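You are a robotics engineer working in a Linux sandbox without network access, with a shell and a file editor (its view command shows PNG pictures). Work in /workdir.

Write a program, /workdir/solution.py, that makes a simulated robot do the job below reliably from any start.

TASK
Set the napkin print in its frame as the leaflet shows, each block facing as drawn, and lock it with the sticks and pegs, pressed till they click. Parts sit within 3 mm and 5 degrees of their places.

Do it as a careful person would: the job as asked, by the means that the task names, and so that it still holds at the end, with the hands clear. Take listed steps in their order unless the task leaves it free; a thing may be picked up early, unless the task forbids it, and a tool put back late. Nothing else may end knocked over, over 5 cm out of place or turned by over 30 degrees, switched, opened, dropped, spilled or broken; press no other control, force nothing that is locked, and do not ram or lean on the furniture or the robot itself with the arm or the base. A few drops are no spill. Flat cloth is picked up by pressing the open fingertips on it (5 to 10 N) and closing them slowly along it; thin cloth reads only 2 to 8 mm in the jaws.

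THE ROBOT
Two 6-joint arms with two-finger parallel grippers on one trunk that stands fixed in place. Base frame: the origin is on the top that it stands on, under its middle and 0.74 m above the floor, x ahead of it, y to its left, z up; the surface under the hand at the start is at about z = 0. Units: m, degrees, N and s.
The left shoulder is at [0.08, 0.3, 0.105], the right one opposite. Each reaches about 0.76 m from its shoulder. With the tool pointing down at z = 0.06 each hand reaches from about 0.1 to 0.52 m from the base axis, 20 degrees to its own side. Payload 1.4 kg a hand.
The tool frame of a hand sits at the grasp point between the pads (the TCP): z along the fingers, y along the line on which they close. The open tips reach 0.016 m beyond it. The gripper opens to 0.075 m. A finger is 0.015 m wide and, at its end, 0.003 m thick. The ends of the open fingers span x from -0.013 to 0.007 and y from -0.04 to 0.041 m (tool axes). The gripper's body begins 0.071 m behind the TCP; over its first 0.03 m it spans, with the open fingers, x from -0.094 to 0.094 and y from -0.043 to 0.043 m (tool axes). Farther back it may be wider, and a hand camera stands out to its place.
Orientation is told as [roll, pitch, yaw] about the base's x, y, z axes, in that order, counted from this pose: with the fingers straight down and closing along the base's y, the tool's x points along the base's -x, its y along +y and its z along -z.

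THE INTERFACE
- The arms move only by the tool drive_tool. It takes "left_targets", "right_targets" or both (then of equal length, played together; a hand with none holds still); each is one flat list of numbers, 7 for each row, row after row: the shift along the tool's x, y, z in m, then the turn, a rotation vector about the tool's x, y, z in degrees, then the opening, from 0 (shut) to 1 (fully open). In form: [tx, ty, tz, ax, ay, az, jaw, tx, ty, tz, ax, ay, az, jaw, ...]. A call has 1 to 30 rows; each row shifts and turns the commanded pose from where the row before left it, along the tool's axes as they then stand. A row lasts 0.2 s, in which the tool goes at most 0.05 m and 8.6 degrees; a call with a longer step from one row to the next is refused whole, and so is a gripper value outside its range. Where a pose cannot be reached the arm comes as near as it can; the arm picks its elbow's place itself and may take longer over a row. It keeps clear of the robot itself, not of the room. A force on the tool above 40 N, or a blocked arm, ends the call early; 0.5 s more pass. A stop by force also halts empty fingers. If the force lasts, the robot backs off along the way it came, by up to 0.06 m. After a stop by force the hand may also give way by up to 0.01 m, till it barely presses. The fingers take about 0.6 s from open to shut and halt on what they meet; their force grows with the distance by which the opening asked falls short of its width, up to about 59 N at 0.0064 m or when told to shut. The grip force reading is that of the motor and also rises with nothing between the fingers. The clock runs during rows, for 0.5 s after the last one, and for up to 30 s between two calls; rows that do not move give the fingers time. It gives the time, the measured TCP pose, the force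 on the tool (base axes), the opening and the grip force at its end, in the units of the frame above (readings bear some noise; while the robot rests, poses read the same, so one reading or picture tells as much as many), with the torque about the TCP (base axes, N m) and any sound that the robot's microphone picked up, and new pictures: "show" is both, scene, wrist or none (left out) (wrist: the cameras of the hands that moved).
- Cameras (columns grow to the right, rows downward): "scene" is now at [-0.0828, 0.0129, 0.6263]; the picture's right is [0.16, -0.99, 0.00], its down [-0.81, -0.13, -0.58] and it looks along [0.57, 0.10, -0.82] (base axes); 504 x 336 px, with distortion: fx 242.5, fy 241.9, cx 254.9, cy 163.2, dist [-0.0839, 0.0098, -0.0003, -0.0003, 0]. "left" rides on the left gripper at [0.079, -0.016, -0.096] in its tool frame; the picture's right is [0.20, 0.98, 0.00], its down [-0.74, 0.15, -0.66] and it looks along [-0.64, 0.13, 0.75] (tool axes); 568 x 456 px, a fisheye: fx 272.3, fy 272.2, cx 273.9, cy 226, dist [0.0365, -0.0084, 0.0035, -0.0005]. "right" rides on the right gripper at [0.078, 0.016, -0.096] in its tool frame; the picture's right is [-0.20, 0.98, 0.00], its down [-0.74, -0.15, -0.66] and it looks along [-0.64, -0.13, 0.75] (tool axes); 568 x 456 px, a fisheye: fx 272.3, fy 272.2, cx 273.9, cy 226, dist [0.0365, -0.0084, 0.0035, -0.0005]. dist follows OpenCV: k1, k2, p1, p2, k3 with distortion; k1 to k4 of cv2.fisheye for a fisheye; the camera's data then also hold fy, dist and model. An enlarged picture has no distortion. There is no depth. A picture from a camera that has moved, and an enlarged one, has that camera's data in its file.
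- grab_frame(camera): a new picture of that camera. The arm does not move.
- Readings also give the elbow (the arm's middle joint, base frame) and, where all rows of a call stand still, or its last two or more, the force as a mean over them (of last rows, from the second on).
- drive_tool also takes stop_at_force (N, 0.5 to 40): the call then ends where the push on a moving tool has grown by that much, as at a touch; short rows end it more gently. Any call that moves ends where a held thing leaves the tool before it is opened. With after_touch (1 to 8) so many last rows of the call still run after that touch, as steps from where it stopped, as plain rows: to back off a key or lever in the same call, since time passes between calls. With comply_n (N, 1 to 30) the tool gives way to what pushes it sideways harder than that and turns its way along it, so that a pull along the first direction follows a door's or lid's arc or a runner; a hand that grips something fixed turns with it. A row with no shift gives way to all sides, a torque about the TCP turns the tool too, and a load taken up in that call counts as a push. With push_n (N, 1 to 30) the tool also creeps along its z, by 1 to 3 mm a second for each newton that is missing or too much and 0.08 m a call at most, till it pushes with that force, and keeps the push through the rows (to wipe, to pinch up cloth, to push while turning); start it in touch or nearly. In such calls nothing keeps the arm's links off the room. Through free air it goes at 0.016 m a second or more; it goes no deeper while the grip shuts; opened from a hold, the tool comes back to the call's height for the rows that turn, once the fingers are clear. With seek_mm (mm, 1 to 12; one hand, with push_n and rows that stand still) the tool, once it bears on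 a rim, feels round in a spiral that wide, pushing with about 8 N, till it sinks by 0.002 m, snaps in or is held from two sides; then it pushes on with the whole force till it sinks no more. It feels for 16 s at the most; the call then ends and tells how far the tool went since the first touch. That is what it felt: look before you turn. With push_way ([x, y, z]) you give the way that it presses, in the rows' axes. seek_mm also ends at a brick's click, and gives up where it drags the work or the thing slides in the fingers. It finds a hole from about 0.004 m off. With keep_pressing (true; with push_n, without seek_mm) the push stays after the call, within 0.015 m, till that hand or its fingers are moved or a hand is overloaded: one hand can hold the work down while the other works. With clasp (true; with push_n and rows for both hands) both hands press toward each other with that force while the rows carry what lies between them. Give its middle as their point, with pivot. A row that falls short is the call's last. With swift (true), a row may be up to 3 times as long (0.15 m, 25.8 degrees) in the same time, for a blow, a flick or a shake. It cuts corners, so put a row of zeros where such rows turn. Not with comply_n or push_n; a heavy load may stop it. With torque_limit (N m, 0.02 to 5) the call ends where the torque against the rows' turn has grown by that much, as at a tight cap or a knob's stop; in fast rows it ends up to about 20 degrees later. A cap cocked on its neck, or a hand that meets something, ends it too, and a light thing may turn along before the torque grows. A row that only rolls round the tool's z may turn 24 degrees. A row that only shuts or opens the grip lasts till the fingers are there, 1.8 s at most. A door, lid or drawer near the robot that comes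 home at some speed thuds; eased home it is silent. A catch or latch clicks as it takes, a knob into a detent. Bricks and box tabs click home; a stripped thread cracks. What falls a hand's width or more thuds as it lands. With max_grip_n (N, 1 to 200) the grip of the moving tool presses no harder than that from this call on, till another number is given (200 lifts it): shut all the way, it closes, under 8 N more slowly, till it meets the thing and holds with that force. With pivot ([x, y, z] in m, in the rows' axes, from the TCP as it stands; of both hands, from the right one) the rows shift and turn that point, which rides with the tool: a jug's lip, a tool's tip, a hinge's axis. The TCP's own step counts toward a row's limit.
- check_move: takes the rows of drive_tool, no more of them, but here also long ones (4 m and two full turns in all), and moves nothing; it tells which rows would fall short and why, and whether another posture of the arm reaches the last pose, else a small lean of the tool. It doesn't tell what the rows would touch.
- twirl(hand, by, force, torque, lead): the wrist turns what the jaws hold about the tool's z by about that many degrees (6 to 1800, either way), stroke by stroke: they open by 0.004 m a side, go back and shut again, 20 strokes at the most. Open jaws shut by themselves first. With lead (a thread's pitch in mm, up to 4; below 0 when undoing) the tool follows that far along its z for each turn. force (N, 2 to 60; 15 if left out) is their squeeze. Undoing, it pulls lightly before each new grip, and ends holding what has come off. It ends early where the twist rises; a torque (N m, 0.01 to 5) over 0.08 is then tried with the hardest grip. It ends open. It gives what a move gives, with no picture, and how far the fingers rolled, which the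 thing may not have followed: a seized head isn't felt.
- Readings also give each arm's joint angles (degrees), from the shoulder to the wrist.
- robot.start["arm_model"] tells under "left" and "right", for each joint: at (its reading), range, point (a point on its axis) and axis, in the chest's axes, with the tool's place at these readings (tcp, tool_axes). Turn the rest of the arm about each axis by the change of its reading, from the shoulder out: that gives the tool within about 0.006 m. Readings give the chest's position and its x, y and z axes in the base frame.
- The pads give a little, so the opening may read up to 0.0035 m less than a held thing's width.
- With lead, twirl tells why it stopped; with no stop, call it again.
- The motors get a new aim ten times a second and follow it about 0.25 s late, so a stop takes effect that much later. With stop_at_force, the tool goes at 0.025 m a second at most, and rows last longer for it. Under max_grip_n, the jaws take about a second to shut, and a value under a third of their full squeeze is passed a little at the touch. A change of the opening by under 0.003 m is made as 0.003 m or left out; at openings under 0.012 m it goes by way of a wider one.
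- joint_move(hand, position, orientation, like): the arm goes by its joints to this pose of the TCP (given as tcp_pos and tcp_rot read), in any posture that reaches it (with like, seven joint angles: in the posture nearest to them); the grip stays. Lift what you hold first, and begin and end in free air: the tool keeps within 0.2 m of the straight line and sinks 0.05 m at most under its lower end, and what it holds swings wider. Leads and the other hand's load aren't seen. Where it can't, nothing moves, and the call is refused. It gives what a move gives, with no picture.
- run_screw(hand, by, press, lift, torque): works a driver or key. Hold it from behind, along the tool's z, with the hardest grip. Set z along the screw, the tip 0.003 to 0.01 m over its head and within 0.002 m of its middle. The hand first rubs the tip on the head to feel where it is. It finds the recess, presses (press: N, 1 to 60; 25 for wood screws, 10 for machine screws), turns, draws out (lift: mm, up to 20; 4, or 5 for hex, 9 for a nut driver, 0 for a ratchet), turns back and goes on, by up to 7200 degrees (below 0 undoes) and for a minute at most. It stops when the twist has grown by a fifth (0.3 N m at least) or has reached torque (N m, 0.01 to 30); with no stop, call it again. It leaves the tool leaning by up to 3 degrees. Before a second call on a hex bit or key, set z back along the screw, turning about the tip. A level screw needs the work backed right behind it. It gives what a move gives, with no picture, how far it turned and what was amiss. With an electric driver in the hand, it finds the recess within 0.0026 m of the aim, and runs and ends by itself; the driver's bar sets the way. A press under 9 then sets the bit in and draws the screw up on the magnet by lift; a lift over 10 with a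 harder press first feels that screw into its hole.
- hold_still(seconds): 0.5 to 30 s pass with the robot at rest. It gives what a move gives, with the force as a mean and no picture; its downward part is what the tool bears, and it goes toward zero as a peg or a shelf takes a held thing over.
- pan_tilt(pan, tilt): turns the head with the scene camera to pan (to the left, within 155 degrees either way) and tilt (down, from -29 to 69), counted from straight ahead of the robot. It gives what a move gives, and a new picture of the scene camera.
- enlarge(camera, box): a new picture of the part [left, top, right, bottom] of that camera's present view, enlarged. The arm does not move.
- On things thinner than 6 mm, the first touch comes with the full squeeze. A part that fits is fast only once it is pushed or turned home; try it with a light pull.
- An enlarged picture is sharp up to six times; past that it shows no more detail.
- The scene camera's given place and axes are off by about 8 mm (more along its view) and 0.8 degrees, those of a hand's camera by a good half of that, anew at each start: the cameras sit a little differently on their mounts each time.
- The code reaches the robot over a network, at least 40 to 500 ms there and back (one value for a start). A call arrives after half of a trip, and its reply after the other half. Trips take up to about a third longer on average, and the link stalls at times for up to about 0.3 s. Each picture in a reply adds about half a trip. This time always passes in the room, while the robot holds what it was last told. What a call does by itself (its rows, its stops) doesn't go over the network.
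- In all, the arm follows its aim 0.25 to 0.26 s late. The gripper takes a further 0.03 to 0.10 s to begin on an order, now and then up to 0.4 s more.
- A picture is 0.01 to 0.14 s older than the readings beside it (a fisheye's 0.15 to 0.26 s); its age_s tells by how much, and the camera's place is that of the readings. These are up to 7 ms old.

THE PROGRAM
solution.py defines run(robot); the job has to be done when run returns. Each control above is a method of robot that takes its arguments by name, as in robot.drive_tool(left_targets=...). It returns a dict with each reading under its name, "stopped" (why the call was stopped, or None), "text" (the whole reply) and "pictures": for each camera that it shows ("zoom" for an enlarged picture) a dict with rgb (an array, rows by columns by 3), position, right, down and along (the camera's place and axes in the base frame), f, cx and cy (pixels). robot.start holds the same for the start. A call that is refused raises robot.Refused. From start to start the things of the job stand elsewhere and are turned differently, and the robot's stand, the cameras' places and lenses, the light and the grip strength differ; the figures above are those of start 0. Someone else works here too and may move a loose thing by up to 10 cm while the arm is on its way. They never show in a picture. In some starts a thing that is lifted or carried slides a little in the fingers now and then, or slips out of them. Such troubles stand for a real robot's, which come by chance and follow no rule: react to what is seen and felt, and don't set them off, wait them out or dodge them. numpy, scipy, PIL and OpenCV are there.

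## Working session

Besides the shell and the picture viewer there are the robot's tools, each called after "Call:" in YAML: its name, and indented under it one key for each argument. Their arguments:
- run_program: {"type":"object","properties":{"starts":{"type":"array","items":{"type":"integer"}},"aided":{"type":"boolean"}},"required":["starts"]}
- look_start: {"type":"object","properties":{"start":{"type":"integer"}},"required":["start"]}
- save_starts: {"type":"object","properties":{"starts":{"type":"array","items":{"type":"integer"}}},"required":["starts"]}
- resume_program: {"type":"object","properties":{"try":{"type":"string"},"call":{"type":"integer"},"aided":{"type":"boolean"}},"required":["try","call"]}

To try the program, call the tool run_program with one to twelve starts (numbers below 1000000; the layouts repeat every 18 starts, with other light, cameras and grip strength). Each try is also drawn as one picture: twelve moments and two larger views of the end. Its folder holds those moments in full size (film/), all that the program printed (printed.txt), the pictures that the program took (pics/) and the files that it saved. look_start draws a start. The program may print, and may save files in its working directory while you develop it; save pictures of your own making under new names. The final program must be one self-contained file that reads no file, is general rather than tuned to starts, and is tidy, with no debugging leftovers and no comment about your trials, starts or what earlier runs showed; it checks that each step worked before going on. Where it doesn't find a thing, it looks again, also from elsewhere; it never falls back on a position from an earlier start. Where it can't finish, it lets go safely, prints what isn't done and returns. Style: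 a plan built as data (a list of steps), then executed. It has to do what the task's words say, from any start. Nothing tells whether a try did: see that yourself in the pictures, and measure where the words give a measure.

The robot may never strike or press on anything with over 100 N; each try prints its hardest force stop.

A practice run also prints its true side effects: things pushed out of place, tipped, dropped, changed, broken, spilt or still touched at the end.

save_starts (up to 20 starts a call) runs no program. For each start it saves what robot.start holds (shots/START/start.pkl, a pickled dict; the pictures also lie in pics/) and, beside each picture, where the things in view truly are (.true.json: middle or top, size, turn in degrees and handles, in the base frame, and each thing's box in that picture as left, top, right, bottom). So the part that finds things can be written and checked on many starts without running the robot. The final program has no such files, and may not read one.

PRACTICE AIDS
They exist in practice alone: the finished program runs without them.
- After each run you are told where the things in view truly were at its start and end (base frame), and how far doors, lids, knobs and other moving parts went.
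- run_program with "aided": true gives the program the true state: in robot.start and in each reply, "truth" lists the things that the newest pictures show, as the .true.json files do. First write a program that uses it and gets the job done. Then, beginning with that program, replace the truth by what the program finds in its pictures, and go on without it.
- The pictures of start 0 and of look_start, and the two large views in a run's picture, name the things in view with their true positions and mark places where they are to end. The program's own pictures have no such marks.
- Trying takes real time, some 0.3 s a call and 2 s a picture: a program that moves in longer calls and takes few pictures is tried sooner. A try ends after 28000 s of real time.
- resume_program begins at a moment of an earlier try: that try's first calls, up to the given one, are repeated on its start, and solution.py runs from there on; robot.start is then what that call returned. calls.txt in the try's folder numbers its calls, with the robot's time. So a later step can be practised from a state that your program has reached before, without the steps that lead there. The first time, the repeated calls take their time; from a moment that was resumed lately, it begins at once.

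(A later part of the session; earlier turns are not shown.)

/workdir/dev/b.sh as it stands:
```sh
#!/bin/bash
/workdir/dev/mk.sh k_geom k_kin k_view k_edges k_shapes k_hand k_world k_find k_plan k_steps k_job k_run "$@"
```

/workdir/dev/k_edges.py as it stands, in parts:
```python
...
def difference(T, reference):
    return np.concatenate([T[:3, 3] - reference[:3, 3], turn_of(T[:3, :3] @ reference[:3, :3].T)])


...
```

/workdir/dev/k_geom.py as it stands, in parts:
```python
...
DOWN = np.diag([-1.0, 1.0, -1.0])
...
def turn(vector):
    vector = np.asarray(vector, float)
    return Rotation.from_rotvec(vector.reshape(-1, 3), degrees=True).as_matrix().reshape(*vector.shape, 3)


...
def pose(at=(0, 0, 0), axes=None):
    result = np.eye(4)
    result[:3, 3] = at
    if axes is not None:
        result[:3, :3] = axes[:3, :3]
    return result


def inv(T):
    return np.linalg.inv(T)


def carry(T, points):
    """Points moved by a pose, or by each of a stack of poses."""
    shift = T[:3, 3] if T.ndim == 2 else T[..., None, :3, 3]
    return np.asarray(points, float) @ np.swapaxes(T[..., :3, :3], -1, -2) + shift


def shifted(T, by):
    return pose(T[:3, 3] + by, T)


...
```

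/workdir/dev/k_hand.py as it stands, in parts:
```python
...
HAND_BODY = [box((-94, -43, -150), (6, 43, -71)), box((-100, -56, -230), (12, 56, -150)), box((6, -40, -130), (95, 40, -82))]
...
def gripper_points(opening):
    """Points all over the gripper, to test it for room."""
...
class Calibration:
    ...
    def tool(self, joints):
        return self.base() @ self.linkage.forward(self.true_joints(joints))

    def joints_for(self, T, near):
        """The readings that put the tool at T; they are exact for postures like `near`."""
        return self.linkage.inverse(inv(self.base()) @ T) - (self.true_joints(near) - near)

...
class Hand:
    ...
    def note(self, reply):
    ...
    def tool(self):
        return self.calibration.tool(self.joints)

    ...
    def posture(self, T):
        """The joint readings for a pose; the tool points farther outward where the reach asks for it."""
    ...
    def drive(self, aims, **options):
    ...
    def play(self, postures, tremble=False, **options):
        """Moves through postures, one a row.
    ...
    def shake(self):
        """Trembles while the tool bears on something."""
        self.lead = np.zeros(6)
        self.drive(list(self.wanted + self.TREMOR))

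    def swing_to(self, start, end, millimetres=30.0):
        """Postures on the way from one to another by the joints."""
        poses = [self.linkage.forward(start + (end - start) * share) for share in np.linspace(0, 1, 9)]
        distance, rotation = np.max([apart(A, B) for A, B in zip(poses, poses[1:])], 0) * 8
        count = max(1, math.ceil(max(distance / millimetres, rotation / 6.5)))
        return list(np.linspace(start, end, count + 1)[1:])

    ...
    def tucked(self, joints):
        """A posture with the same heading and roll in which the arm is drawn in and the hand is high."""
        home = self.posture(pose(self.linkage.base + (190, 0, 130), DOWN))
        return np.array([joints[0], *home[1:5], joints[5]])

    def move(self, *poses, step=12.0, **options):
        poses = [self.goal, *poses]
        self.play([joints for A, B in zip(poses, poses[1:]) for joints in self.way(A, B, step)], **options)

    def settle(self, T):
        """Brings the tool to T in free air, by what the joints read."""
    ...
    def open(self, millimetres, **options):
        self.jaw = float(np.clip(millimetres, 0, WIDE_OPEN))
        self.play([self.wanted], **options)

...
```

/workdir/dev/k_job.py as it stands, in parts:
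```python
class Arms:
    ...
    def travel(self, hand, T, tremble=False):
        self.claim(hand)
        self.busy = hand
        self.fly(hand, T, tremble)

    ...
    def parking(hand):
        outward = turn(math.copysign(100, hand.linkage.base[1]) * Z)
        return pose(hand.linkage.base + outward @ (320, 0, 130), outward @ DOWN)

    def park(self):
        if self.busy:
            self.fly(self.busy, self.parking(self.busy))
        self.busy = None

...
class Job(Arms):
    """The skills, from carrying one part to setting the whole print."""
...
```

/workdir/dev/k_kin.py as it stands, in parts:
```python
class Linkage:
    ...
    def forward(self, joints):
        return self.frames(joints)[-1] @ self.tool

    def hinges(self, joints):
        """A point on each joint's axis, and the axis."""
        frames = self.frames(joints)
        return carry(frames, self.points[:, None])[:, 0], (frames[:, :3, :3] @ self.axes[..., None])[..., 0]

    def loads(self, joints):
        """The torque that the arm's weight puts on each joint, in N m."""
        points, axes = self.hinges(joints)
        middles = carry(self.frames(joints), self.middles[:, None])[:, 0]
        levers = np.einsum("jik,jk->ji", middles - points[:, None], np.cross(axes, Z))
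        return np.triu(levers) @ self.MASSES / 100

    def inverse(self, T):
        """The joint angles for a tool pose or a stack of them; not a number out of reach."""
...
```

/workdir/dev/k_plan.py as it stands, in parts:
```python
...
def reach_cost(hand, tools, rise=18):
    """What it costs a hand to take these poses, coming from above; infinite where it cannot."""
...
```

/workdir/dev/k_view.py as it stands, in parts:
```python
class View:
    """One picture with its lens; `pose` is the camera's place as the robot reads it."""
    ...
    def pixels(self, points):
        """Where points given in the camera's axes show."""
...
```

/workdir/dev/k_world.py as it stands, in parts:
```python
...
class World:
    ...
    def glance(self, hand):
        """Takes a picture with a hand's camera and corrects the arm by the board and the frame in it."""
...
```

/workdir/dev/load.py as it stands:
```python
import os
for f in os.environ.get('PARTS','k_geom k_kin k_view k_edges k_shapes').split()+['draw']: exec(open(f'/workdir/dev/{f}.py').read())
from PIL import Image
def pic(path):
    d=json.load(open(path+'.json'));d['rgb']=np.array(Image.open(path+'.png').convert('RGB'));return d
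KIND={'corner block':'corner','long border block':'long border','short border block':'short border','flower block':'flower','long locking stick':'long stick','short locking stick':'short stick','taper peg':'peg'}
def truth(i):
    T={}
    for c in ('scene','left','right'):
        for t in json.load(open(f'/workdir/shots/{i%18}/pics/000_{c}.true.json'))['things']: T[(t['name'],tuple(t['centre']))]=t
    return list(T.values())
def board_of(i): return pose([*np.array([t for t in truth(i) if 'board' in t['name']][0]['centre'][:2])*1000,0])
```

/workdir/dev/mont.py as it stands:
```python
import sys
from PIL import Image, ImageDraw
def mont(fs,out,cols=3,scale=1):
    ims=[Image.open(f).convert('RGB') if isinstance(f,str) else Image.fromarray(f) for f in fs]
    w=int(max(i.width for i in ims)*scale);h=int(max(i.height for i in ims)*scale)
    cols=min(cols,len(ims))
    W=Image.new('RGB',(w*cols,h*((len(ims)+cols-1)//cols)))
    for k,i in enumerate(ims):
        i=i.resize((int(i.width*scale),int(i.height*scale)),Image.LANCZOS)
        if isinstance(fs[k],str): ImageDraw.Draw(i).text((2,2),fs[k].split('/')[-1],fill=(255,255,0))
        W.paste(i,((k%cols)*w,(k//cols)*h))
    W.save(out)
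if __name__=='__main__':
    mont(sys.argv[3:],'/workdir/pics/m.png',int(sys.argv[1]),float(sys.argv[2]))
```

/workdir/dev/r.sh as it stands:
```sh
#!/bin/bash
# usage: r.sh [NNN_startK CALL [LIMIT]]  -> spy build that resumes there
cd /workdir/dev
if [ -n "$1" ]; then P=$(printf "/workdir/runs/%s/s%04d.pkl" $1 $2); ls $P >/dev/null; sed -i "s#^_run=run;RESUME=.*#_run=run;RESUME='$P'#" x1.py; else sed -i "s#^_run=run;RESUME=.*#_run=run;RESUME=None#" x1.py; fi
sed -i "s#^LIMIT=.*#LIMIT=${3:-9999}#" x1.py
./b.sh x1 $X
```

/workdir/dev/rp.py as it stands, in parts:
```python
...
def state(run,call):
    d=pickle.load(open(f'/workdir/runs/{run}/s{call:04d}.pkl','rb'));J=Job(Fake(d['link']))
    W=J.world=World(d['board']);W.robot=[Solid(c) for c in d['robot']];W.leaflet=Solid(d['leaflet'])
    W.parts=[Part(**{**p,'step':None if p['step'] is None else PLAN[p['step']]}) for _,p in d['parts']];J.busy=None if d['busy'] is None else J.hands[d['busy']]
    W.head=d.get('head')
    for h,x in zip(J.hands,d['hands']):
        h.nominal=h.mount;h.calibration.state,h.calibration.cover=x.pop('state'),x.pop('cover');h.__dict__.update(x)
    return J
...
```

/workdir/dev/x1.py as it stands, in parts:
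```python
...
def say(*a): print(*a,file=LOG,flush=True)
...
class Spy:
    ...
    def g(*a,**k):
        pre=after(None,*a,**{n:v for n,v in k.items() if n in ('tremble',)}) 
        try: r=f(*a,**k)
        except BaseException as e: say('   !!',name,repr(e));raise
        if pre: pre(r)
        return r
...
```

```bash
cd /workdir; grep -v "glance\|examine\|grip 0\|fingers\|!! " runs/025_start182/log.txt | cut -c1-200 | tail -n 42; echo; grep -v "glance\|examine\|grip 0\|fingers\|!! \|bear\|misfit" runs/025_start183/log.txt | cut -c1-200 | tail -n 100
```

```text
  pick corner right cost 9.2 at [170.6 255.9  11.8] lean 30 30 tip 7.9 to [ -10.  -210.    11.8] stage
   settle off 379 [ 0.1 -3.2 -5.2 -0.4  0.1 -0.1] q [ 76.6  54.5  45.1  53.   71.  -38.4] want [ 76.7  55.2  42.7  54.3  70.9 -38.5] time: 811.5 left_tcp_pos: [-0.0133, 0.6233, 0.1258] left_tcp_rot: [
SURVEY 395 missing {} placed 8 v057
FETCH near right corner call 395 t 826.4 cpu 110
  pick corner right cost 9.6 at [170.6 256.6  11.8] lean 30 30 tip 7.9 to [ -10.  -210.    11.8] stage
   settle off 405 [0.9 2.3 4.7 0.6 0.  0.1] q [ 76.6  55.5  41.3  55.   70.7 -38.8] want [ 76.7  55.2  42.7  54.4  70.8 -38.8] time: 867.6 left_tcp_pos: [-0.0135, 0.6232, 0.1257] left_tcp_rot: [3.9, -
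SURVEY 421 missing {} placed 8 v059
FETCH near right corner call 421 t 882.6 cpu 123
      NEW 422 left hand would fall short row 8, 9, 10, 11, 12, 13, 14, 15, 16, 17, 18, 19, 20 (row 8: the arm would meet the robot's body; short by 0.017 m and 6.0 degrees; no clear posture r
  barred left [162.8 252.   20.6] [110.   1. 157.  57. 122. -33.]
FETCH near right corner call 422 t 882.6 cpu 124
  pick corner right cost 10.0 at [170.6 256.3  11.8] lean 30 30 tip 7.9 to [ -10.  -210.    11.8] stage
      NEW 434 right hand out of reach, approached as far as the arm can row 5 (row 5: the arm would meet the other arm; short by 0.012 m and 2.0 degrees)
      NEW 435 right hand out of reach, approached as far as the arm can row 2 (row 2: the arm would meet the other arm; short by 0.01 m and 2.0 degrees)
      NEW 436 right hand out of reach, approached as far as the arm can row 2 (row 2: the arm would meet the other arm; short by 0.011 m and 2.0 degrees)
      NEW 437 right hand out of reach, approached as far as the arm can row 2 (row 2: the arm would meet the other arm; short by 0.008 m and 1.0 degrees)
   settle off 437 [-2.3 -2.3 -4.2 -0.8  0.1 -0. ] q [ 77.8  58.2  42.1  52.3  71.4 -37.5] want [ 77.5  58.1  41.7  52.2  71.3 -37.7] time: 930.2 left_tcp_pos: [-0.0136, 0.623, 0.1255] left_tcp_rot: [3
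SURVEY 453 missing {} placed 8 v062
FETCH near right corner call 453 t 945.7 cpu 137
      NEW 454 left hand would fall short row 14, 15, 16, 17, 18, 19, 20 (row 14: the arm would meet the robot's body; short by 0.008 m and 0.0 degrees; no clear posture reaches the last pose 
  barred left [165.1 253.4  22.6] [ 54. -45. 156.  63. 123.  80.]
FETCH near right corner call 454 t 945.7 cpu 138
      NEW 455 left hand would fall short row 12, 13, 14, 15, 16, 17, 18, 19, 20 (row 12: the arm would meet the robot's body; short by 0.007 m and 1.0 degrees; no clear posture reaches the la
  barred left [165.1 253.4  22.6] [ 99. -22. 159.  61. 117. -49.]
FETCH near right corner call 455 t 945.7 cpu 140
      NEW 456 right hand would fall short row 12 (row 12: the arm can't take that pose from this posture; short by 0.012 m and 1.0 degrees; another posture of the arm reaches the last pose)
  pick corner right cost 10.4 at [170.6 256.4  11.8] lean 30 30 tip 7.9 to [ -10.  -210.    11.8] stage
   settle off 464 [ 0.5  0.6  5.2  0.3 -0.  -0. ] q [ 76.7  55.3  41.3  55.3  70.7 -38.7] want [ 76.8  55.4  42.3  54.5  70.8 -38.7] time: 988.1 left_tcp_pos: [-0.0137, 0.6228, 0.1254] left_tcp_rot: [
SURVEY 480 missing {} placed 8 v064
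FETCH near right corner call 480 t 1002.8 cpu 154
      NEW 481 left hand would fall short row 17, 18, 19, 20 (row 17: the arm would meet the robot's body; short by 0.008 m and 0.0 degrees; no clear posture reaches the last pose from here; i
  barred left [170.5 256.8  24.3] [  50.  -43.  154.   67.   93. -103.]
FETCH near right corner call 481 t 1002.8 cpu 156
  pick corner right cost 10.8 at [170.5 256.8  11.8] lean 30 30 tip 7.9 to [ -10.  -210.    11.8] stage
      NEW 493 right hand out of reach, approached as far as the arm can row 4 (row 4: the arm would meet the other arm; short by 0.015 m and 3.0 degrees)
      NEW 494 right hand out of reach, approached as far as the arm can row 2 (row 2: the arm would meet the other arm; short by 0.009 m and 1.0 degrees)
      NEW 495 right hand out of reach, approached as far as the arm can row 2 (row 2: the arm would meet the other arm; short by 0.009 m and 1.0 degrees)
      NEW 496 right hand out of reach, approached as far as the arm can row 2 (row 2: the arm would meet the other arm; short by 0.008 m and 1.0 degrees)
      NEW 497 right hand out of reach, approached as far as the arm can row 2 (row 2: the arm would meet the other arm; short by 0.012 m and 2.0 degrees)
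      NEW 498 right hand out of reach, approached as far as the arm can row 2 (row 2: the arm would meet the other arm; short by 0.012 m and 2.0 degrees)
   settle off 498 [-1.8 -2.6 -4.3 -0.8 -0.  -0.1] q [ 77.7  58.1  42.4  52.2  71.5 -37.7] want [ 77.5  58.1  41.6  52.3  71.2 -37.9] time: 1055.2 left_tcp_pos: [-0.0138, 0.6226, 0.1251] left_tcp_rot: 
SURVEY 514 missing {} placed 8 v067

PUSH flower (np.int64(0),) call 184
FETCH right border call 194 t 471.9 cpu 49
  pick short border right cost 3.2 at [358.8 -45.8  20.6] lean 0 0 tip 16.1 to [ 13.5 -54.5  21.5] final
PUSH right border (np.int64(1),) call 222
FETCH near left corner call 233 t 559.6 cpu 50
  pick corner right cost 5.0 at [186.7 163.8  19.1] lean 45 15 tip 20.5 to [-30.5  73.5  21.5] final
PUSH near left corner (np.int64(0),) call 258
FETCH near border call 268 t 634.0 cpu 54
  pick long border left cost 3.1 at [368.5 259.5  20.6] lean 0 0 tip 16.1 to [-30.5  13.5  21.5] final
PUSH near border (np.int64(0),) call 292
FETCH near right corner call 302 t 712.5 cpu 55
FETCH near right corner call 305 t 719.9 cpu 57
FETCH near right corner call 308 t 727.6 cpu 60
FETCH near right corner call 311 t 735.2 cpu 62
FETCH near right corner call 314 t 744.6 cpu 64
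  pick corner left cost 8.1 at [491.1 300.3  11.8] lean 0 0 tip 7.3 to [-40.  165.   11.8] stage
      NEW 319 the left forearm leant on something, up to 5 N 
      NEW 324 the left forearm leant on something, up to 9 N 
      NEW 325 the left forearm leant on something, up to 7 N 
FETCH near right corner call 336 t 794.0 cpu 67
  pick corner left cost 5.9 at [252.8 264.4  20.9] lean 45 45 tip 22.3 to [-22.5 -54.5  21.5] final
   settle off 346 [1.5 3.9 3.5 1.1 0.1 0.2] q [-32.1  14.6 132.3  63.3  56.8  50.9] want [-31.8  15.6 133.2  62.2  55.9  50.4] time: 815.6 left_tcp_pos: [0.2496, 0.2775, 0.0337] left_tcp_rot: [7.2, 43
SURVEY 356 missing {} placed 8 v060
FETCH near right corner call 356 t 821.1 cpu 76
  pick corner left cost 6.3 at [253.  263.5  20.9] lean 45 45 tip 22.3 to [-22.5 -54.5  21.5] final
   settle off 367 [1.5 4.4 3.6 0.9 0.1 0.3] q [-32.4  14.5 132.7  63.   56.4  50.9] want [-32.   15.3 133.7  61.9  55.6  50.7] time: 860.5 left_tcp_pos: [0.2492, 0.2774, 0.0335] left_tcp_rot: [7.2, 43
SURVEY 377 missing {} placed 8 v063
FETCH near right corner call 377 t 866.0 cpu 85
  pick corner left cost 6.7 at [253.1 263.5  20.8] lean 45 45 tip 22.3 to [-22.5 -54.5  21.5] final
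   settle off 389 [0.3 4.4 3.4 1.2 0.2 0.1] q [-32.4  14.3 132.9  63.   56.7  50.9] want [-31.9  15.3 133.7  61.8  55.5  50.7] time: 907.5 left_tcp_pos: [0.2479, 0.2772, 0.0333] left_tcp_rot: [7.3, 43
SURVEY 399 missing {} placed 8 v066
FETCH near right corner call 399 t 913.0 cpu 95
  pick corner left cost 6.9 at [253.1 263.6  20.8] lean 30 40 tip 16.9 to [ -40.  -165.    14.9] stage
FETCH near right corner call 418 t 967.6 cpu 97
  pick corner left cost 3.1 at [254.1 -64.1  20.6] lean 0 0 tip 16.1 to [-30.5 -46.5  21.5] final
PUSH near right corner (np.int64(0),) call 436
FETCH short stick call 448 t 1026.8 cpu 99
      NEW 452 right hand would fall short row 12, 14, 15, 16, 17, 18, 19, 20 (row 12: the arm would meet the other arm; short by 0.009 m and 3.0 degrees; no clear posture reaches the last pose
  pick short stick right cost 11.0 at [ 322.6 -319.2    5. ] lean 0 70 tip 4.9 to [-81.5 240.   10.2] stage
      NEW 463 right hand out of reach, approached as far as the arm can row 1 (row 1: the arm would meet the other arm; short by 0.008 m and 0.0 degrees)
      NEW 465 right hand out of reach, approached as far as the arm can row 1 (row 1: the arm would meet the other arm; short by 0.005 m and 2.0 degrees)
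      NEW 466 right hand out of reach, approached as far as the arm can row 1 (row 1: the arm would meet the other arm; short by 0.012 m and 1.0 degrees)
      NEW 467 right hand out of reach, approached as far as the arm can row 1 (row 1: the arm would meet the other arm; short by 0.013 m and 1.0 degrees)
   settle off 467 [ 0.1 -0.2 57.5 -0.4  1.9  4.2] q [ 81.9  40.2  95.2 -27.5  82.9 -91.9] want [ 83.7  48.7  96.3 -37.5  89.1 -91.5] time: 1078.1 left_tcp_pos: [0.0096, 0.607, 0.1282] left_tcp_rot: [2
SURVEY 480 missing {} placed 9 v080
FETCH short stick call 480 t 1098.8 cpu 111
  pick short stick right cost 3.4 at [ 317.4 -315.7   17.2] lean 9 15 tip 12.8 to [ 13.5 -72.2  18.9] final
FETCH short stick call 484 t 1118.7 cpu 112
      NEW 486 right hand would fall short row 12, 13, 14, 15, 16, 17, 18, 19, 20 (row 12: the arm would meet the robot's body; short by 0.049 m and 14.0 degrees; no clear posture reaches the l
  barred right [179.2 323.3  25. ] [ 82.  48.  97. -37.  83. -92.]
FETCH short stick call 486 t 1118.7 cpu 118
  pick short stick right cost 12.2 at [ 322.7 -320.2    6.9] lean 17 15 tip 6.9 to [ -40. -165.    5.] stage
FETCH short stick call 490 t 1134.8 cpu 124
  pick short stick right cost 12.2 at [ 322.1 -320.7    5. ] lean 15 15 tip 5.0 to [ -40. -165.    5.] stage
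FETCH short stick call 494 t 1144.8 cpu 132
  pick short stick right cost 12.2 at [ 321.6 -319.9    9.9] lean 18 15 tip 9.9 to [ -40. -165.    5.] stage
SURVEY 517 missing {} placed 9 v086
FETCH short stick call 517 t 1184.7 cpu 149
  pick short stick right cost 12.0 at [ 319.3 -330.2    4.9] lean 15 15 tip 4.9 to [  35. -165.    5.] stage
FETCH short stick call 538 t 1249.3 cpu 157
  pick short stick left cost 9.5 at [329.9 -66.8  13.9] lean 0 70 tip 11.9 to [-85.  381.5  10.2] stage
FETCH short stick call 564 t 1317.5 cpu 162
  pick short stick left cost 3.2 at [210.  480.1  17.6] lean 0 0 tip 13.1 to [ 13.5 -72.2  18.9] final
PUSH short stick (np.int64(1),) call 587
FETCH long stick call 596 t 1387.2 cpu 165
  pick long stick left cost 3.3 at [423.9  31.3  17.9] lean 0 0 tip 13.4 to [-48.7   0.   18.9] final
      height over -0.4 [ 1.4 -1.1]
PUSH long stick (np.int64(0),) call 619
FETCH near peg call 629 t 1461.5 cpu 170
  pick peg right cost 3.1 at [ 469.9 -215.2   13. ] lean 33 30 tip 17.0 to [-51.8  13.   26.4] final
FETCH near peg call 638 t 1485.9 cpu 172
  pick peg right cost 3.1 at [ 469.2 -218.    13.5] lean 33 30 tip 17.5 to [-51.8  13.   26.4] final
    sight 0.54 0.79 [-0.   0.6  2.  -0.4 -1.7  0. ] v112
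      height over 6.8 [-1.8  8.2]
      shaken 64.7 [-53.5  19.4  30.3]
      height over 6.8 [-1.5  7.8]
    sight 0.77 0.78 [-0.2  0.8 -0.   1.2  0.3  0. ] v113
      shaken 61.9 [-51.7  11.3  27.4]
PUSH near peg () call 669
      STOP 683 stopped in row 9 (right hand): the arm was blocked (hand on something outside); the commanded pose is now the measured one
SURVEY 694 missing {'peg': 1} placed 11 v115
FETCH near peg call 694 t 1609.6 cpu 183
  pick peg right cost 4.0 at [ 425.5 -347.9    8. ] lean 35 45 tip 7.5 to [-51.8  13.   26.4] final
   settle off 710 [  0.5 -10.3 -21.2  -4.8  -0.6  -0.5] q [47.1 36.3 85.9 58.2 49.7 92.5] want [47.3 35.4 84.6 57.6 46.  92.2] time: 1664.0 left_tcp_pos: [0.0065, 0.6073, 0.1292] left_tcp_rot: [2.9, 1
SURVEY 723 missing {} placed 11 v119
FETCH near peg call 723 t 1680.4 cpu 195
  pick peg right cost 4.4 at [ 432.  -373.4    8. ] lean 35 45 tip 7.5 to [-51.8  13.   26.4] final
    sight 0.46 0.76 [-0.2  0.5 -0.5 -1.3 -1.4 -0. ] v123
      height over 12.5 [-1.4  9.3]
SURVEY 755 missing {} placed 11 v124
FETCH near peg call 755 t 1759.5 cpu 204
  pick peg right cost 5.0 at [ 431.5 -377.5    6.8] lean 36 45 tip 8.1 to [-51.8  13.   26.4] final
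    sight 0.58 0.77 [-0.  -0.2 -0.6 -1.7 -1.3 -0. ] v128
      height over 10.0 [-3.6  8.4]
      shaken 66.8 [-54.5  17.7  29.2]
      height over 6.7 [-1.7  6.2]
    sight 0.64 0.74 [-0.2  0.1 -0.  -0.5  0.2 -0. ] v129
      shaken 66.3 [-51.7  10.3  29.1]
      shaken 66.4 [-53.1   9.   29.1]
      shaken 66.2 [-52.2   7.9  29. ]
```

```bash
cd /workdir; ls runs/025_start183/film runs/025_start181/film | head -40; grep -n -A14 "call 336" runs/025_start183/log.txt | cut -c1-150; grep -n -B3 -A12 "NEW 319" runs/025_start183/log.txt | cut -c1-150;  grep -A16 "PUSH near peg () call 669" runs/025_start183/log.txt | cut -c1-150
```

```text
runs/025_start181/film:
00_0s.png
01_76s.png
02_148s.png
03_233s.png
04_367s.png
05_562s.png
06_906s.png
07_1080s.png
08_1294s.png
09_1480s.png
10_1532s.png
11_1575s.png

runs/025_start183/film:
00_0s.png
01_79s.png
02_141s.png
03_229s.png
04_363s.png
05_567s.png
06_785s.png
07_914s.png
08_1100s.png
09_1315s.png
10_1611s.png
11_1900s.png
179:FETCH near right corner call 336 t 794.0 cpu 67
180-  pick corner left cost 5.9 at [252.8 264.4  20.9] lean 45 45 tip 22.3 to [-22.5 -54.5  21.5] final
181-      glance l 340 0.79 [-0.1  0.7 -0.7 -0.  -0.  -0. ]
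182-    examine corner 0.78 [ 0.  -1.5 -0.1 -0.   0.  -0.1]  v058
183-      glance l 343 0.84 [ 0.5  0.9  0.3  0.  -0.   0.2]
184-    examine corner 0.76 [0.2 0.5 0.  0.  0.  0.1]  v059
185-   settle off 346 [1.5 3.9 3.5 1.1 0.1 0.2] q [-32.1  14.6 132.3  63.3  56.8  50.9] want [-31.8  15.6 133.2  62.2  55.9  50.4] time: 815.6 left_tc
186-   !! pick Trouble('something is in the way of the left hand')
187-   !! fetch Trouble('something is in the way of the left hand')
188-SURVEY 356 missing {} placed 8 v060
189-FETCH near right corner call 356 t 821.1 cpu 76
190-  pick corner left cost 6.3 at [253.  263.5  20.9] lean 45 45 tip 22.3 to [-22.5 -54.5  21.5] final
191-      glance l 360 0.84 [-0.   1.3  0.1  0.1  0.   0.2]
192-    examine corner 0.75 [-0.1 -0.2 -0.  -0.  -0.   0.1]  v061
193-      glance l 364 0.85 [0.4 0.8 0.2 0.  0.1 0.3]
167-  pick corner left cost 8.1 at [491.1 300.3  11.8] lean 0 0 tip 7.3 to [-40.  165.   11.8] stage
168-      glance l 318 0.93 [ 1.2  0.5  0.9  0.  -0.3 -0. ]
169-    examine corner 0.93 [-0.4 -0.6 -0.  -0.  -0.   0.6]  v054
170:      NEW 319 the left forearm leant on something, up to 5 N 
171-      glance l 323 0.99 [ 1.1  0.1  0.9 -0.  -0.3  0. ]
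172-    examine corner 0.77 [-0.1 -0.6  0.  -0.   0.  -3.1]  v055
173-      NEW 324 the left forearm leant on something, up to 9 N 
174-      NEW 325 the left forearm leant on something, up to 7 N 
175-      glance l 328 0.83 [-0.3 -0.4 -0.2 -0.2  0.1 -0. ]
176-    grip 0.95 [ 0.2 -0.2 -0.9 -0.  -1.4 -0.1] w 22.7 v056
177-      glance l 336 0.86 [ 0.3 -0.4 -0.4 -0.1 -0.  -0. ]
178-    examine corner 0.92 [-2.2  0.3  0.1  0.  -0.   0.4]  v057
179-FETCH near right corner call 336 t 794.0 cpu 67
180-  pick corner left cost 5.9 at [252.8 264.4  20.9] lean 45 45 tip 22.3 to [-22.5 -54.5  21.5] final
181-      glance l 340 0.79 [-0.1  0.7 -0.7 -0.  -0.  -0. ]
182-    examine corner 0.78 [ 0.  -1.5 -0.1 -0.   0.  -0.1]  v058
PUSH near peg () call 669
      glance r 673 0.89 [ 0.3 -0.2  0.5  0.2  0.2 -0.3]
      bear [-0. -0. -5.] tip off [0.4 3.9 3.8] force [-0.7  0.2  7.6] 
      bear [-0. -0. -9.] tip off [-2.3  6.1  2. ] force [-0.9  2.5 11.3] 
      bear [ -0.  -0. -14.] tip off [-8.8  6.9 -1.2] force [-3.5 -1.3 14.6] 
      bear [ -0.  -0. -19.] tip off [-11.    7.1  -2.6] force [-3.3 -0.2 19.4] 
      bear [ -0.  -0. -24.] tip off [-13.4   6.3  -5.8] force [-2.9  1.9 24.2] 
      bear [ -0.  -0. -29.] tip off [-14.5   6.2 -10.7] force [-2.4  2.5 27.1] 
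      STOP 683 stopped in row 9 (right hand): the arm was blocked (hand on something outside); the commanded pose is now the measured one
   !! play Trouble('the right arm was stopped: stopped in row 9 (right hand): the arm was blocked (hand on something outside); the commanded pose is n
   !! bear Trouble('the right arm was stopped: stopped in row 9 (right hand): the arm was blocked (hand on something outside); the commanded pose is n
   !! press Trouble('the right arm was stopped: stopped in row 9 (right hand): the arm was blocked (hand on something outside); the commanded pose is 
SURVEY 694 missing {'peg': 1} placed 11 v115
FETCH near peg call 694 t 1609.6 cpu 183
  pick peg right cost 4.0 at [ 425.5 -347.9    8. ] lean 35 45 tip 7.5 to [-51.8  13.   26.4] final
      glance r 698 0.91 [ 0.7  2.   0.3  0.1 -0.3  0.1]
    examine peg 0.89 [0.6 1.4 0.  0.  0.  1.5]  v116
```

View /workdir/runs/025_start183/film.png

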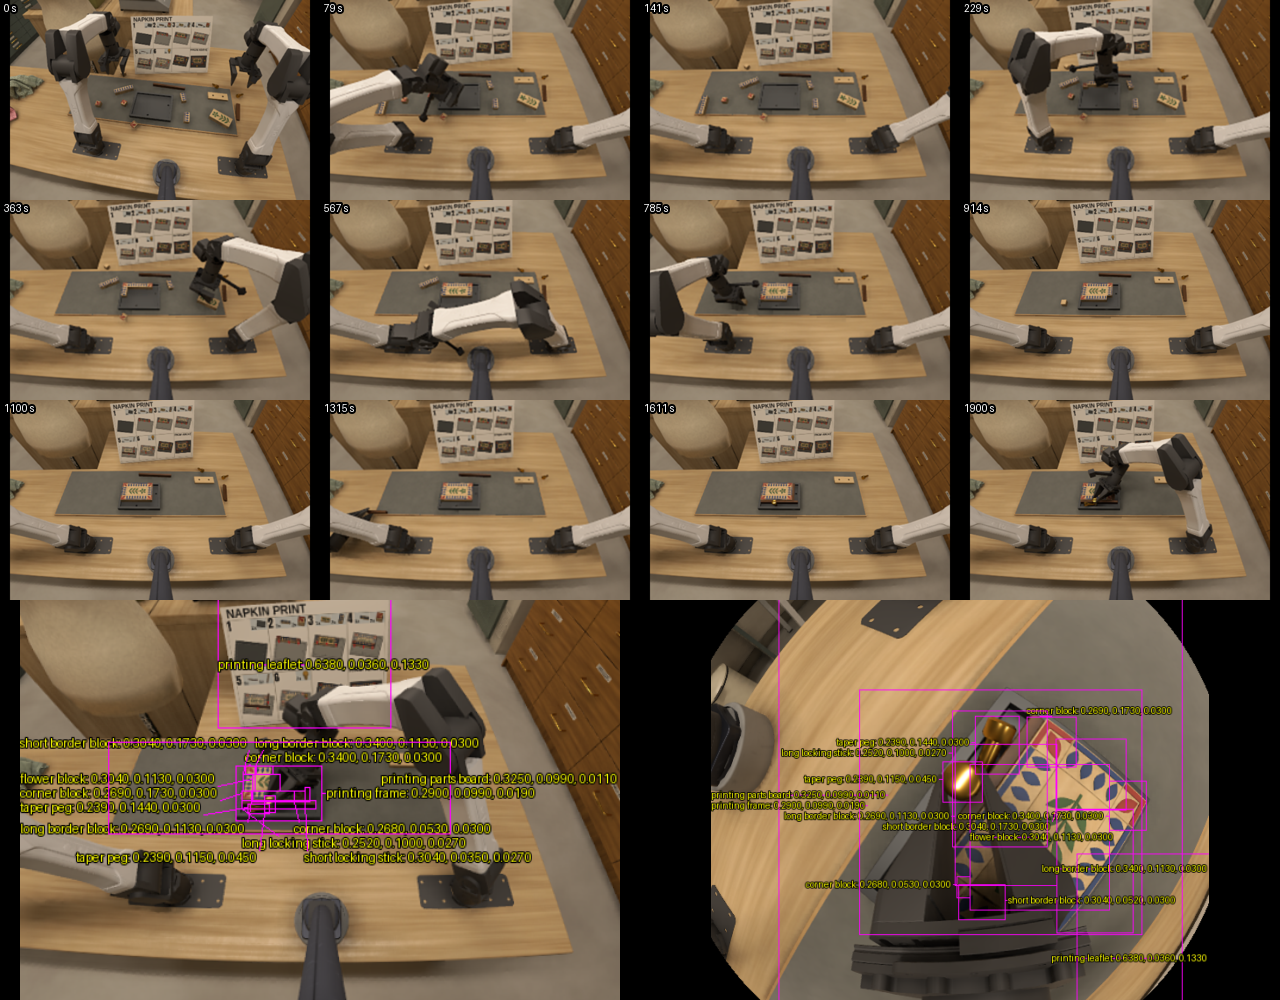

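```bash
cd /workdir; cat > /tmp/g.py <<'EOF'
exec(open('/workdir/dev/rp.py').read())
J=state('025_start181',653);h=J.hands[0];L=h.linkage
print(L.low,L.high)
q=np.array([12.6,56.3,50.1,81.9,59.1,59.9]);p,a=L.hinges(q);T=L.forward(q);print(p,T[:3,3],carry(T,h.mount[:3,3]));print('leaflet',J.world.leaflet.corners)
print('in tool axes',carry(inv(T),p))
J=state('025_start183',314);h=J.hands[0];L=h.linkage
import glob
for f in sorted(glob.glob('runs/025_start183/pics/*left.png')):
    n=int(os.path.basename(f).split('_')[0])
    if 310<n<330 or 60<n<0:
        q=L.inverse(View(pic(f)).pose@inv(h.nominal));T=L.forward(q);print(f,q,carry(inv(T),L.hinges(q)[0][2:5]).ravel(),L.hinges(q)[0][3])
print('leaflet',J.world.leaflet.corners)
EOF
python /tmp/g.py; ls runs/025_start183/pics | sed -n '1,4p;200,204p'
```

```text
[-148.  -88.    2.  -88.    2. -118.] [173. 118. 175.  88. 178. 118.]
[[ 60.  300.   64.2]
 [ 79.5 295.6 105.1]
 [293.9 247.7 251.7]
 [539.8 192.7 240. ]
 [567.5 186.6 161.1]
 [521.1 178.3 136.9]] [465.   88.5  48.1] [451.5  71.6 175.9]
leaflet [[ 531.8  252.3    0. ]
 [ 696.3  266.1  265. ]
 [ 721.2  268.2    0. ]
 [ 567.  -166.2    0. ]
 [ 731.4 -152.4  265. ]
 [ 756.3 -150.3    0. ]]
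in tool axes [[ 111.3  442.9  -19.6]
 [ 123.7  419.7  -56.8]
 [ 103.8  204.5 -208.4]
 [ -11.1  -19.1 -229.7]
 [ -63.8  -34.2 -166.3]
 [ -43.9   -0.  -131. ]]
000_left.json
000_left.png
000_right.json
000_right.png
405_left.png
409_left.json
409_left.png
415_scene.json
415_scene.pngTraceback (most recent call last):
  File "/tmp/g.py", line 11, in <module>
    q=L.inverse(View(pic(f)).pose@inv(h.nominal));T=L.forward(q);print(f,q,carry(inv(T),L.hinges(q)[0][2:5]).ravel(),L.hinges(q)[0][3])
                     ~~~^^^
  File "<string>", line 5, in pic
FileNotFoundError: [Errno 2] No such file or directory: 'runs/025_start183/pics/316_left.png.json'
```

```bash
cd /workdir; cat > /tmp/g.py <<'EOF'
exec(open('/workdir/dev/rp.py').read())
J=state('025_start181',653);W=J.world
fs=sorted(glob.glob('runs/025_start181/pics/*scene.png'));print(fs[:8])
p=pic(fs[1][:-4]);v=View(p);im=cv2.resize(v.rgb,None,fx=3,fy=3,interpolation=cv2.INTER_CUBIC)
c=W.leaflet.corners;back=inv(W.head)
for a,b,f in ((c[0],c[2],0),(c[3],c[5],0)):
    for share,col in ((0.87,(255,0,0)),(0.5,(0,255,0)),(0.25,(0,0,255))):
        for t in np.linspace(0,1,20):
            P=a+t*(share*(b-a)+265*Z);u=v.pixels(carry(back,P));cv2.circle(im,tuple(np.rint((u+.5)*3).astype(int)),2,col,-1)
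cv2.imwrite('pics/m.png',im[:600,:,::-1])
EOF
python /tmp/g.py; python - <<'EOF'
import json,glob
f=sorted(glob.glob('/workdir/shots/*/pics/*scene*.true.json'))[0]
for t in json.load(open(f)):
    if 'leaf' in str(t) or 'dress' in str(t): print(t)
EOF
```

```text
['runs/025_start181/pics/000_scene.png', 'runs/025_start181/pics/005_scene.png', 'runs/025_start181/pics/418_scene.png', 'runs/025_start181/pics/560_scene.png', 'runs/025_start181/pics/628_scene.png', 'runs/025_start181/pics/675_scene.png', 'runs/025_start181/pics/716_scene.png', 'runs/025_start181/pics/754_scene.png']
```

View /workdir/pics/m.png

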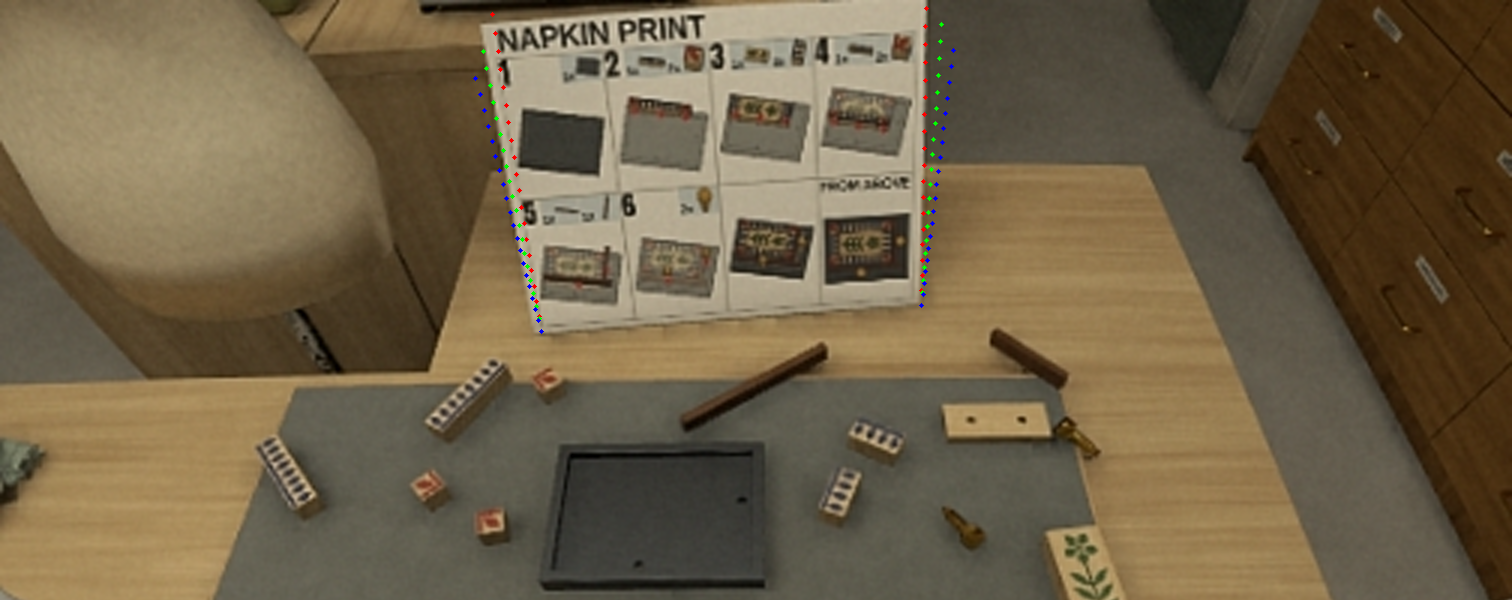

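```bash
cd /workdir; cat > /tmp/g.py <<'EOF'
exec(open('/workdir/dev/rp.py').read())
J=state('025_start183',314);h=J.hands[0];L=h.linkage
for f in sorted(glob.glob('runs/025_start183/pics/*left.png')):
    n=int(os.path.basename(f).split('_')[0])
    if 310<n<370:
        q=L.inverse(View(pic(f[:-4])).pose@inv(h.nominal));T=L.forward(q);print(f,q,T[:3,3],L.hinges(q)[0][2:].ravel())
print('leaflet',J.world.leaflet.corners)
EOF
python /tmp/g.py; grep -h "leant" runs/02*/log.txt runs/01*/log.txt | wc -l; grep -l "leant" runs/*/log.txt; ls shots | head -30; ls shots/*/pics | head
```

```text
runs/025_start183/pics/316_left.png [ 13.9  16.1  96.6  69.3  92.4 -47. ] [364.4 264.9  82. ] [150.4 277.5 358.7 392.3 217.7 319.6 428.1 208.9 244.3 388.9 220.1 210.4]
runs/025_start183/pics/321_left.png [ 14.6  17.5 101.   63.7  92.6 -46.7] [364.2 261.3  55.4] [156.1 274.8 356.9 392.3 213.2 292.8 427.7 204.  217.4 388.6 215.8 183.6]
runs/025_start183/pics/326_left.png [ 49.2  10.7 105.9  65.4  92.5 -39.2] [264.5 116.2  70.6] [105.3 247.4 364.4 265.8  61.1 308.2 289.8  33.2 232.8 264.4  65.1 199. ]
runs/025_start183/pics/330_left.png [ 49.6  13.  109.7  59.7  92.8 -38.8] [264.7 114.3  43.2] [111.5 239.3 362.3 266.1  57.5 280.3 289.7  29.9 204.7 264.4  62.2 171.1]
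runs/025_start183/pics/334_left.png [ 49.3  10.2 106.6  65.   92.8 -39.1] [264.  117.7  70.4] [103.7 249.3 364.9 264.1  63.  308.1 288.4  34.8 232.9 263.2  66.7 198.8]
runs/025_start183/pics/337_left.png [ 57.9   1.7 118.5  55.2 103.2 -31.1] [244.1 119.3  64.4] [ 75.  276.2 368.9 203.5  71.2 297.5 227.6  32.9 226.8 214.9  68.2 189.4]
runs/025_start183/pics/345_left.png [ 55.8   2.6 115.9  56.8 102.7 -32.8] [254.5 119.7  71.3] [ 78.1 273.3 368.7 215.   71.4 304.6 240.6  33.8 234.1 226.4  68.4 196.5]
runs/025_start183/pics/348_left.png [-12.6  14.3 107.2  41.2  69.1 -46.9] [425.9 351.3  45.3] [143.  318.3 360.9 377.6 370.6 284.1 435.9 383.6 225.2 411.4 365.2 182. ]
runs/025_start183/pics/351_left.png [ 15.   14.3 106.9  42.2 116.3  52.6] [426.8 245.2  49. ] [142.2 277.8 360.9 374.6 215.2 285.2 431.6 199.9 225.6 407.9 222.5 184. ]
runs/025_start183/pics/354_left.png [-12.9  14.5 107.1  41.7  68.8 -47.2] [424.3 352.4  44. ] [144.  319.  360.6 378.1 372.6 283.1 435.7 385.8 223.6 410.8 367.  180.7]
runs/025_start183/pics/358_left.png [ 10.2  36.6  67.8  77.7 107.7  91.8] [477.2 233.5  68.6] [234.7 268.4 317.  482.9 223.6 314.4 519.2 217.1 239.  481.  234.9 206.7]
runs/025_start183/pics/362_left.png [  3.8  48.2  48.4  84.7  92.9 -30.9] [485.2 302.4  74.7] [276.3 285.5 281.1 526.1 268.8 312.8 563.8 266.3 237.9 523.7 270.7 203.5]
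runs/025_start183/pics/367_left.png [  3.9  48.4  54.4  79.1  92.6 -30.3] [485.2 300.5  46.8] [277.1 285.  280.3 528.7 267.8 284.6 565.7 265.3 209.3 525.3 269.6 175.3]
leaflet [[ 509.7  241.4    0. ]
 [ 672.3  268.9  265. ]
 [ 697.   273.1    0. ]
 [ 579.7 -172.7    0. ]
 [ 742.4 -145.2  265. ]
 [ 767.  -141.     0. ]]
5
runs/025_start181/log.txt
runs/025_start183/log.txt
0
1
10
11
12
13
14
15
16
17
2
3
4
5
6
7
8
9
shots/0/pics:
000_left.json
000_left.png
000_left.true.json
000_right.json
000_right.png
000_right.true.json
000_scene.json
000_scene.png
000_scene.true.json
```

```bash
cd /workdir; cat > /tmp/g.py <<'EOF'
exec(open('/workdir/dev/rp.py').read())
J=state('025_start183',336);h=J.hands[0];L=h.linkage;W=J.world
q=np.array([-32.1,14.6,132.3,63.3,56.8,50.9]);T=h.calibration.tool(q);print(T)
P=carry(T,gripper_points(35));i=np.argsort(P[:,2])[:12];print(np.c_[P[i],gripper_points(35)[i]])
print(L.hinges(q)[0]);print(carry(T,h.mount[:3,3]),W.frame[:3,3])
for s in HAND_BODY: c=carry(T,s.corners);print(c[np.argsort(c[:,2])[:2]].ravel())
EOF
python /tmp/g.py; python dev/mont.py 2 0.6 runs/025_start183/v058.jpg runs/025_start183/v059.jpg
```

```text
[[  0.   -1.    0.  254.5]
 [ -0.7  -0.   -0.7 279.9]
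 [  0.7   0.   -0.7  38. ]
 [  0.    0.    0.    1. ]]
[[274.8 272.5  21.6  -6.  -20.3  17. ]
 [272.  272.5  21.6  -6.  -17.5  17. ]
 [237.  272.3  21.6  -6.   17.5  17. ]
 [234.2 272.2  21.6  -6.   20.3  17. ]
 [275.5 277.9  22.   -9.6 -21.   13. ]
 [272.1 277.9  22.   -9.6 -17.6  13. ]
 [236.8 277.6  22.   -9.6  17.6  13. ]
 [233.5 277.6  22.   -9.6  21.   13. ]
 [276.3 284.6  22.5 -14.  -21.9   8. ]
 [272.2 284.5  22.5 -14.  -17.8   8. ]
 [236.6 284.3  22.5 -14.   17.8   8. ]
 [232.5 284.3  22.5 -14.   21.9   8. ]]
[[ 60.1 299.8  64.1]
 [ 77.  310.4 105. ]
 [133.4 345.8 360.5]
 [289.3 443.6 188. ]
 [286.7 441.9 104.1]
 [255.5 399.5  98.5]]
[267.7 285.7 162.4] [294.7  99.1   9. ]
[296.7 397.1  23.8 210.7 396.5  23.9]
[309.3 456.3  76.5 197.3 455.6  76.6]
[294.2 332.7 101.1 214.2 332.2 101.2]
```

View /workdir/pics/m.png

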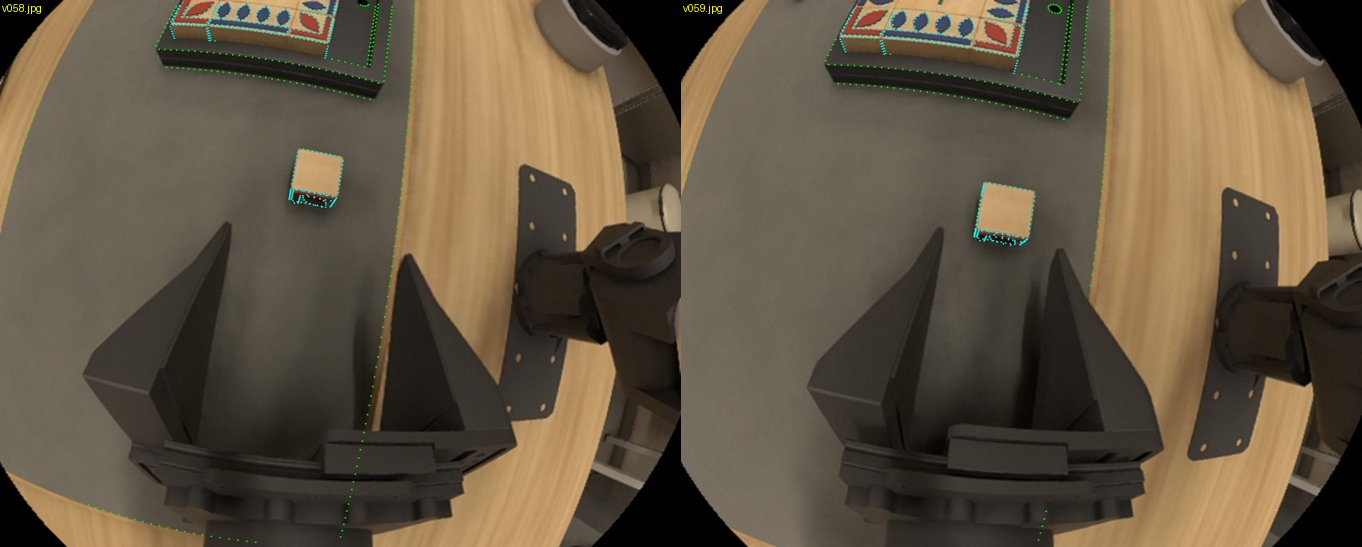

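```bash
cd /workdir/dev; cat > x4.py <<'EOF'


def _exp(J,plan):
    h=J.hands[0];L=h.linkage;W=J.world
    def rot(T): return [float(v) for v in Rotation.from_matrix(T[:3,:3]@DOWN).as_euler('xyz',degrees=True)]
    def off(q,name): say(name,np.array2string(h.joints-q,precision=2),difference(L.forward(h.joints),L.forward(q)),'load',np.array2string(L.loads(q),precision=2))
    J.park();h.jaw=0.
    q=h.posture(J.parking(h));T=L.forward(q)
    for k in range(2):
        h.note(J.robot.joint_move(hand='left',position=[float(v) for v in T[:3,3]/1000],orientation=rot(T)));say(h.reply['text'][-300:]) if k==0 else 0;off(q,'jm')
        h.aim=T;h.wanted=q;h.drive([q]*3);off(q,'still');h.shake();off(q,'shake');h.shake();off(q,'shake')
    def goto(T):
        w=h.posture(T);h.play(h.swing_to(h.wanted,h.tucked(h.wanted))+h.swing_to(h.tucked(h.wanted),h.tucked(w))+h.swing_to(h.tucked(w),w));return w
    for at,R in (((330,380,130),DOWN),((480,330,110),DOWN),((200,0,130),turn(-50*Z)@DOWN),((200,-200,110),turn(-70*Z)@turn(-30*Y)@DOWN),((330,380,130),turn(40*X)@DOWN),((330,380,130),turn(-40*Y)@turn(90*Z)@DOWN)):
        w=goto(pose(at,R));off(w,'arrive')
        for _ in range(3): h.shake();off(w,'  shake')
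    P=gripper_points(0)
    for ax,lean in ((Y,0),(Y,25),(Y,35),(Y,45),(Y,55),(Y,65),(Y,-40),(Y,-55),(X,45),(X,60)):
        best=None
        for yaw in range(0,360,15):
            R=turn(yaw*Z)@DOWN@turn(lean*ax);T=pose((360,380,0),R);T=shifted(T,(9+25-carry(T,P)[:,2].min())*Z)
            c=reach_cost(h,np.array([T]))[0]+abs(h.calibration.joints_for(T,L.at)[3])/100
            if np.isfinite(c) and (best is None or c<best[0]): best=(c,T)
        if best is None: continue
        T=best[1];J.travel(h,T,tremble=True);g=W.glance(h);h.settle(T);W.glance(h)
        out=[]
        for d in (12,6,6,6,6):
            h.move(shifted(h.goal,-d*Z),step=2);z=carry(h.tool,P)[:,2];out.append(round(z.min()-9,1))
        say('LEAN',ax,lean,'down in tool',-h.tool[2,:3]*100,'model gap',out,'lowest',P[z.argmin()],'force',h.force,round(g.match,2))
        h.move(shifted(h.goal,45*Z))
    raise Enough
Job.work=_exp
EOF
X=x4 ./r.sh 025_start183 336 520
```

```text
(no output)
```

Call:
resume_program:
  try: "025_start183"
  call: 336

```text
start 183: the program crashed; ended at 806 s after 4 calls; force stops 0; side effects: none; picture: runs/026_start183/film.png
truly, at the start (base frame, m): corner block middle [0.183, 0.165, 0.018], turned -41.0 degrees; corner block middle [0.485, 0.3, 0.012], turned 52.0 degrees; corner block middle [0.262, 0.36, 0.021], turned 87.0 degrees; corner block middle [0.284, 0.237, 0.021], turned -109.0 degrees; long border block middle [0.363, 0.26, 0.021], turned 117.0 degrees; long border block middle [0.233, 0.456, 0.021], turned 5.0 degrees; short border block middle [0.245, -0.065, 0.021], turned 0.0 degrees; short border block middle [0.354, -0.044, 0.021], turned -166.0 degrees; flower block middle [0.261, -0.22, 0.021], turned 61.0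 degrees; long locking stick middle [0.419, 0.033, 0.018], turned -92.0 degrees; short locking stick middle [0.319, -0.317, 0.005], turned -10.0 degrees; taper peg middle [0.465, -0.213, 0.013], turned -33.0 degrees; taper peg middle [0.422, -0.345, 0.008], turned -58.0 degrees; printing parts board middle [0.325, 0.1, 0.011], turned -90.0 degrees; printing frame middle [0.29, 0.1, 0.019], turned -90.0 degrees; printing leaflet middle [0.627, 0.044, 0.133], turned -80.0 degrees
truly, at the end (base frame, m): corner block middle [0.268, 0.174, 0.03], turned 0.0 degrees; corner block middle [0.249, 0.264, 0.021], turned -179.0 degrees; corner block middle [0.34, 0.174, 0.03], turned -90.0 degrees; corner block middle [0.339, 0.054, 0.03], turned 180.0 degrees; long border block middle [0.268, 0.113, 0.03], turned 90.0 degrees; long border block middle [0.34, 0.114, 0.03], turned -90.0 degrees; short border block middle [0.304, 0.173, 0.03], turned 0.0 degrees; short border block middle [0.304, 0.054, 0.03], turned 180.0 degrees; flower block middle [0.304, 0.114, 0.03], turned -90.0 degrees; long locking stick middle [0.419, 0.033, 0.018], turned -92.0 degrees; short locking stick middle [0.319, -0.317, 0.005], turned -10.0 degrees; taper peg middle [0.465, -0.213, 0.013], turned -32.0 degrees; taper peg middle [0.422, -0.345, 0.008], turned -58.0 degrees
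Traceback (most recent call last):
  File "solution.py", line 2163, in run
    try: _run(r)
         ~~~~^^^
  File "solution.py", line 2052, in run
    job.work(PLAN)
    ~~~~~~~~^^^^^^
  File "solution.py", line 2177, in _exp
    h.aim=T;h.wanted=q;h.drive([q]*3);off(q,'still');h.shake();off(q,'shake');h.shake();off(q,'shake')
                                                     ~~~~~~~^^
  File "solution.py", line 2105, in g
    if pre: pre(r)
            ~~~^^^
  File "solution.py", line 2138, in <lambda>
    def _sh(_,h): return lambda r:say('      shaken',h.tool[2,3].round(1),(inv(JOB[0].world.frame)@h.tool@h.grip)[:3,3])
                                                                               ^^^^^^^^^^^^
AttributeError: 'NoneType' object has no attribute 'world'
```

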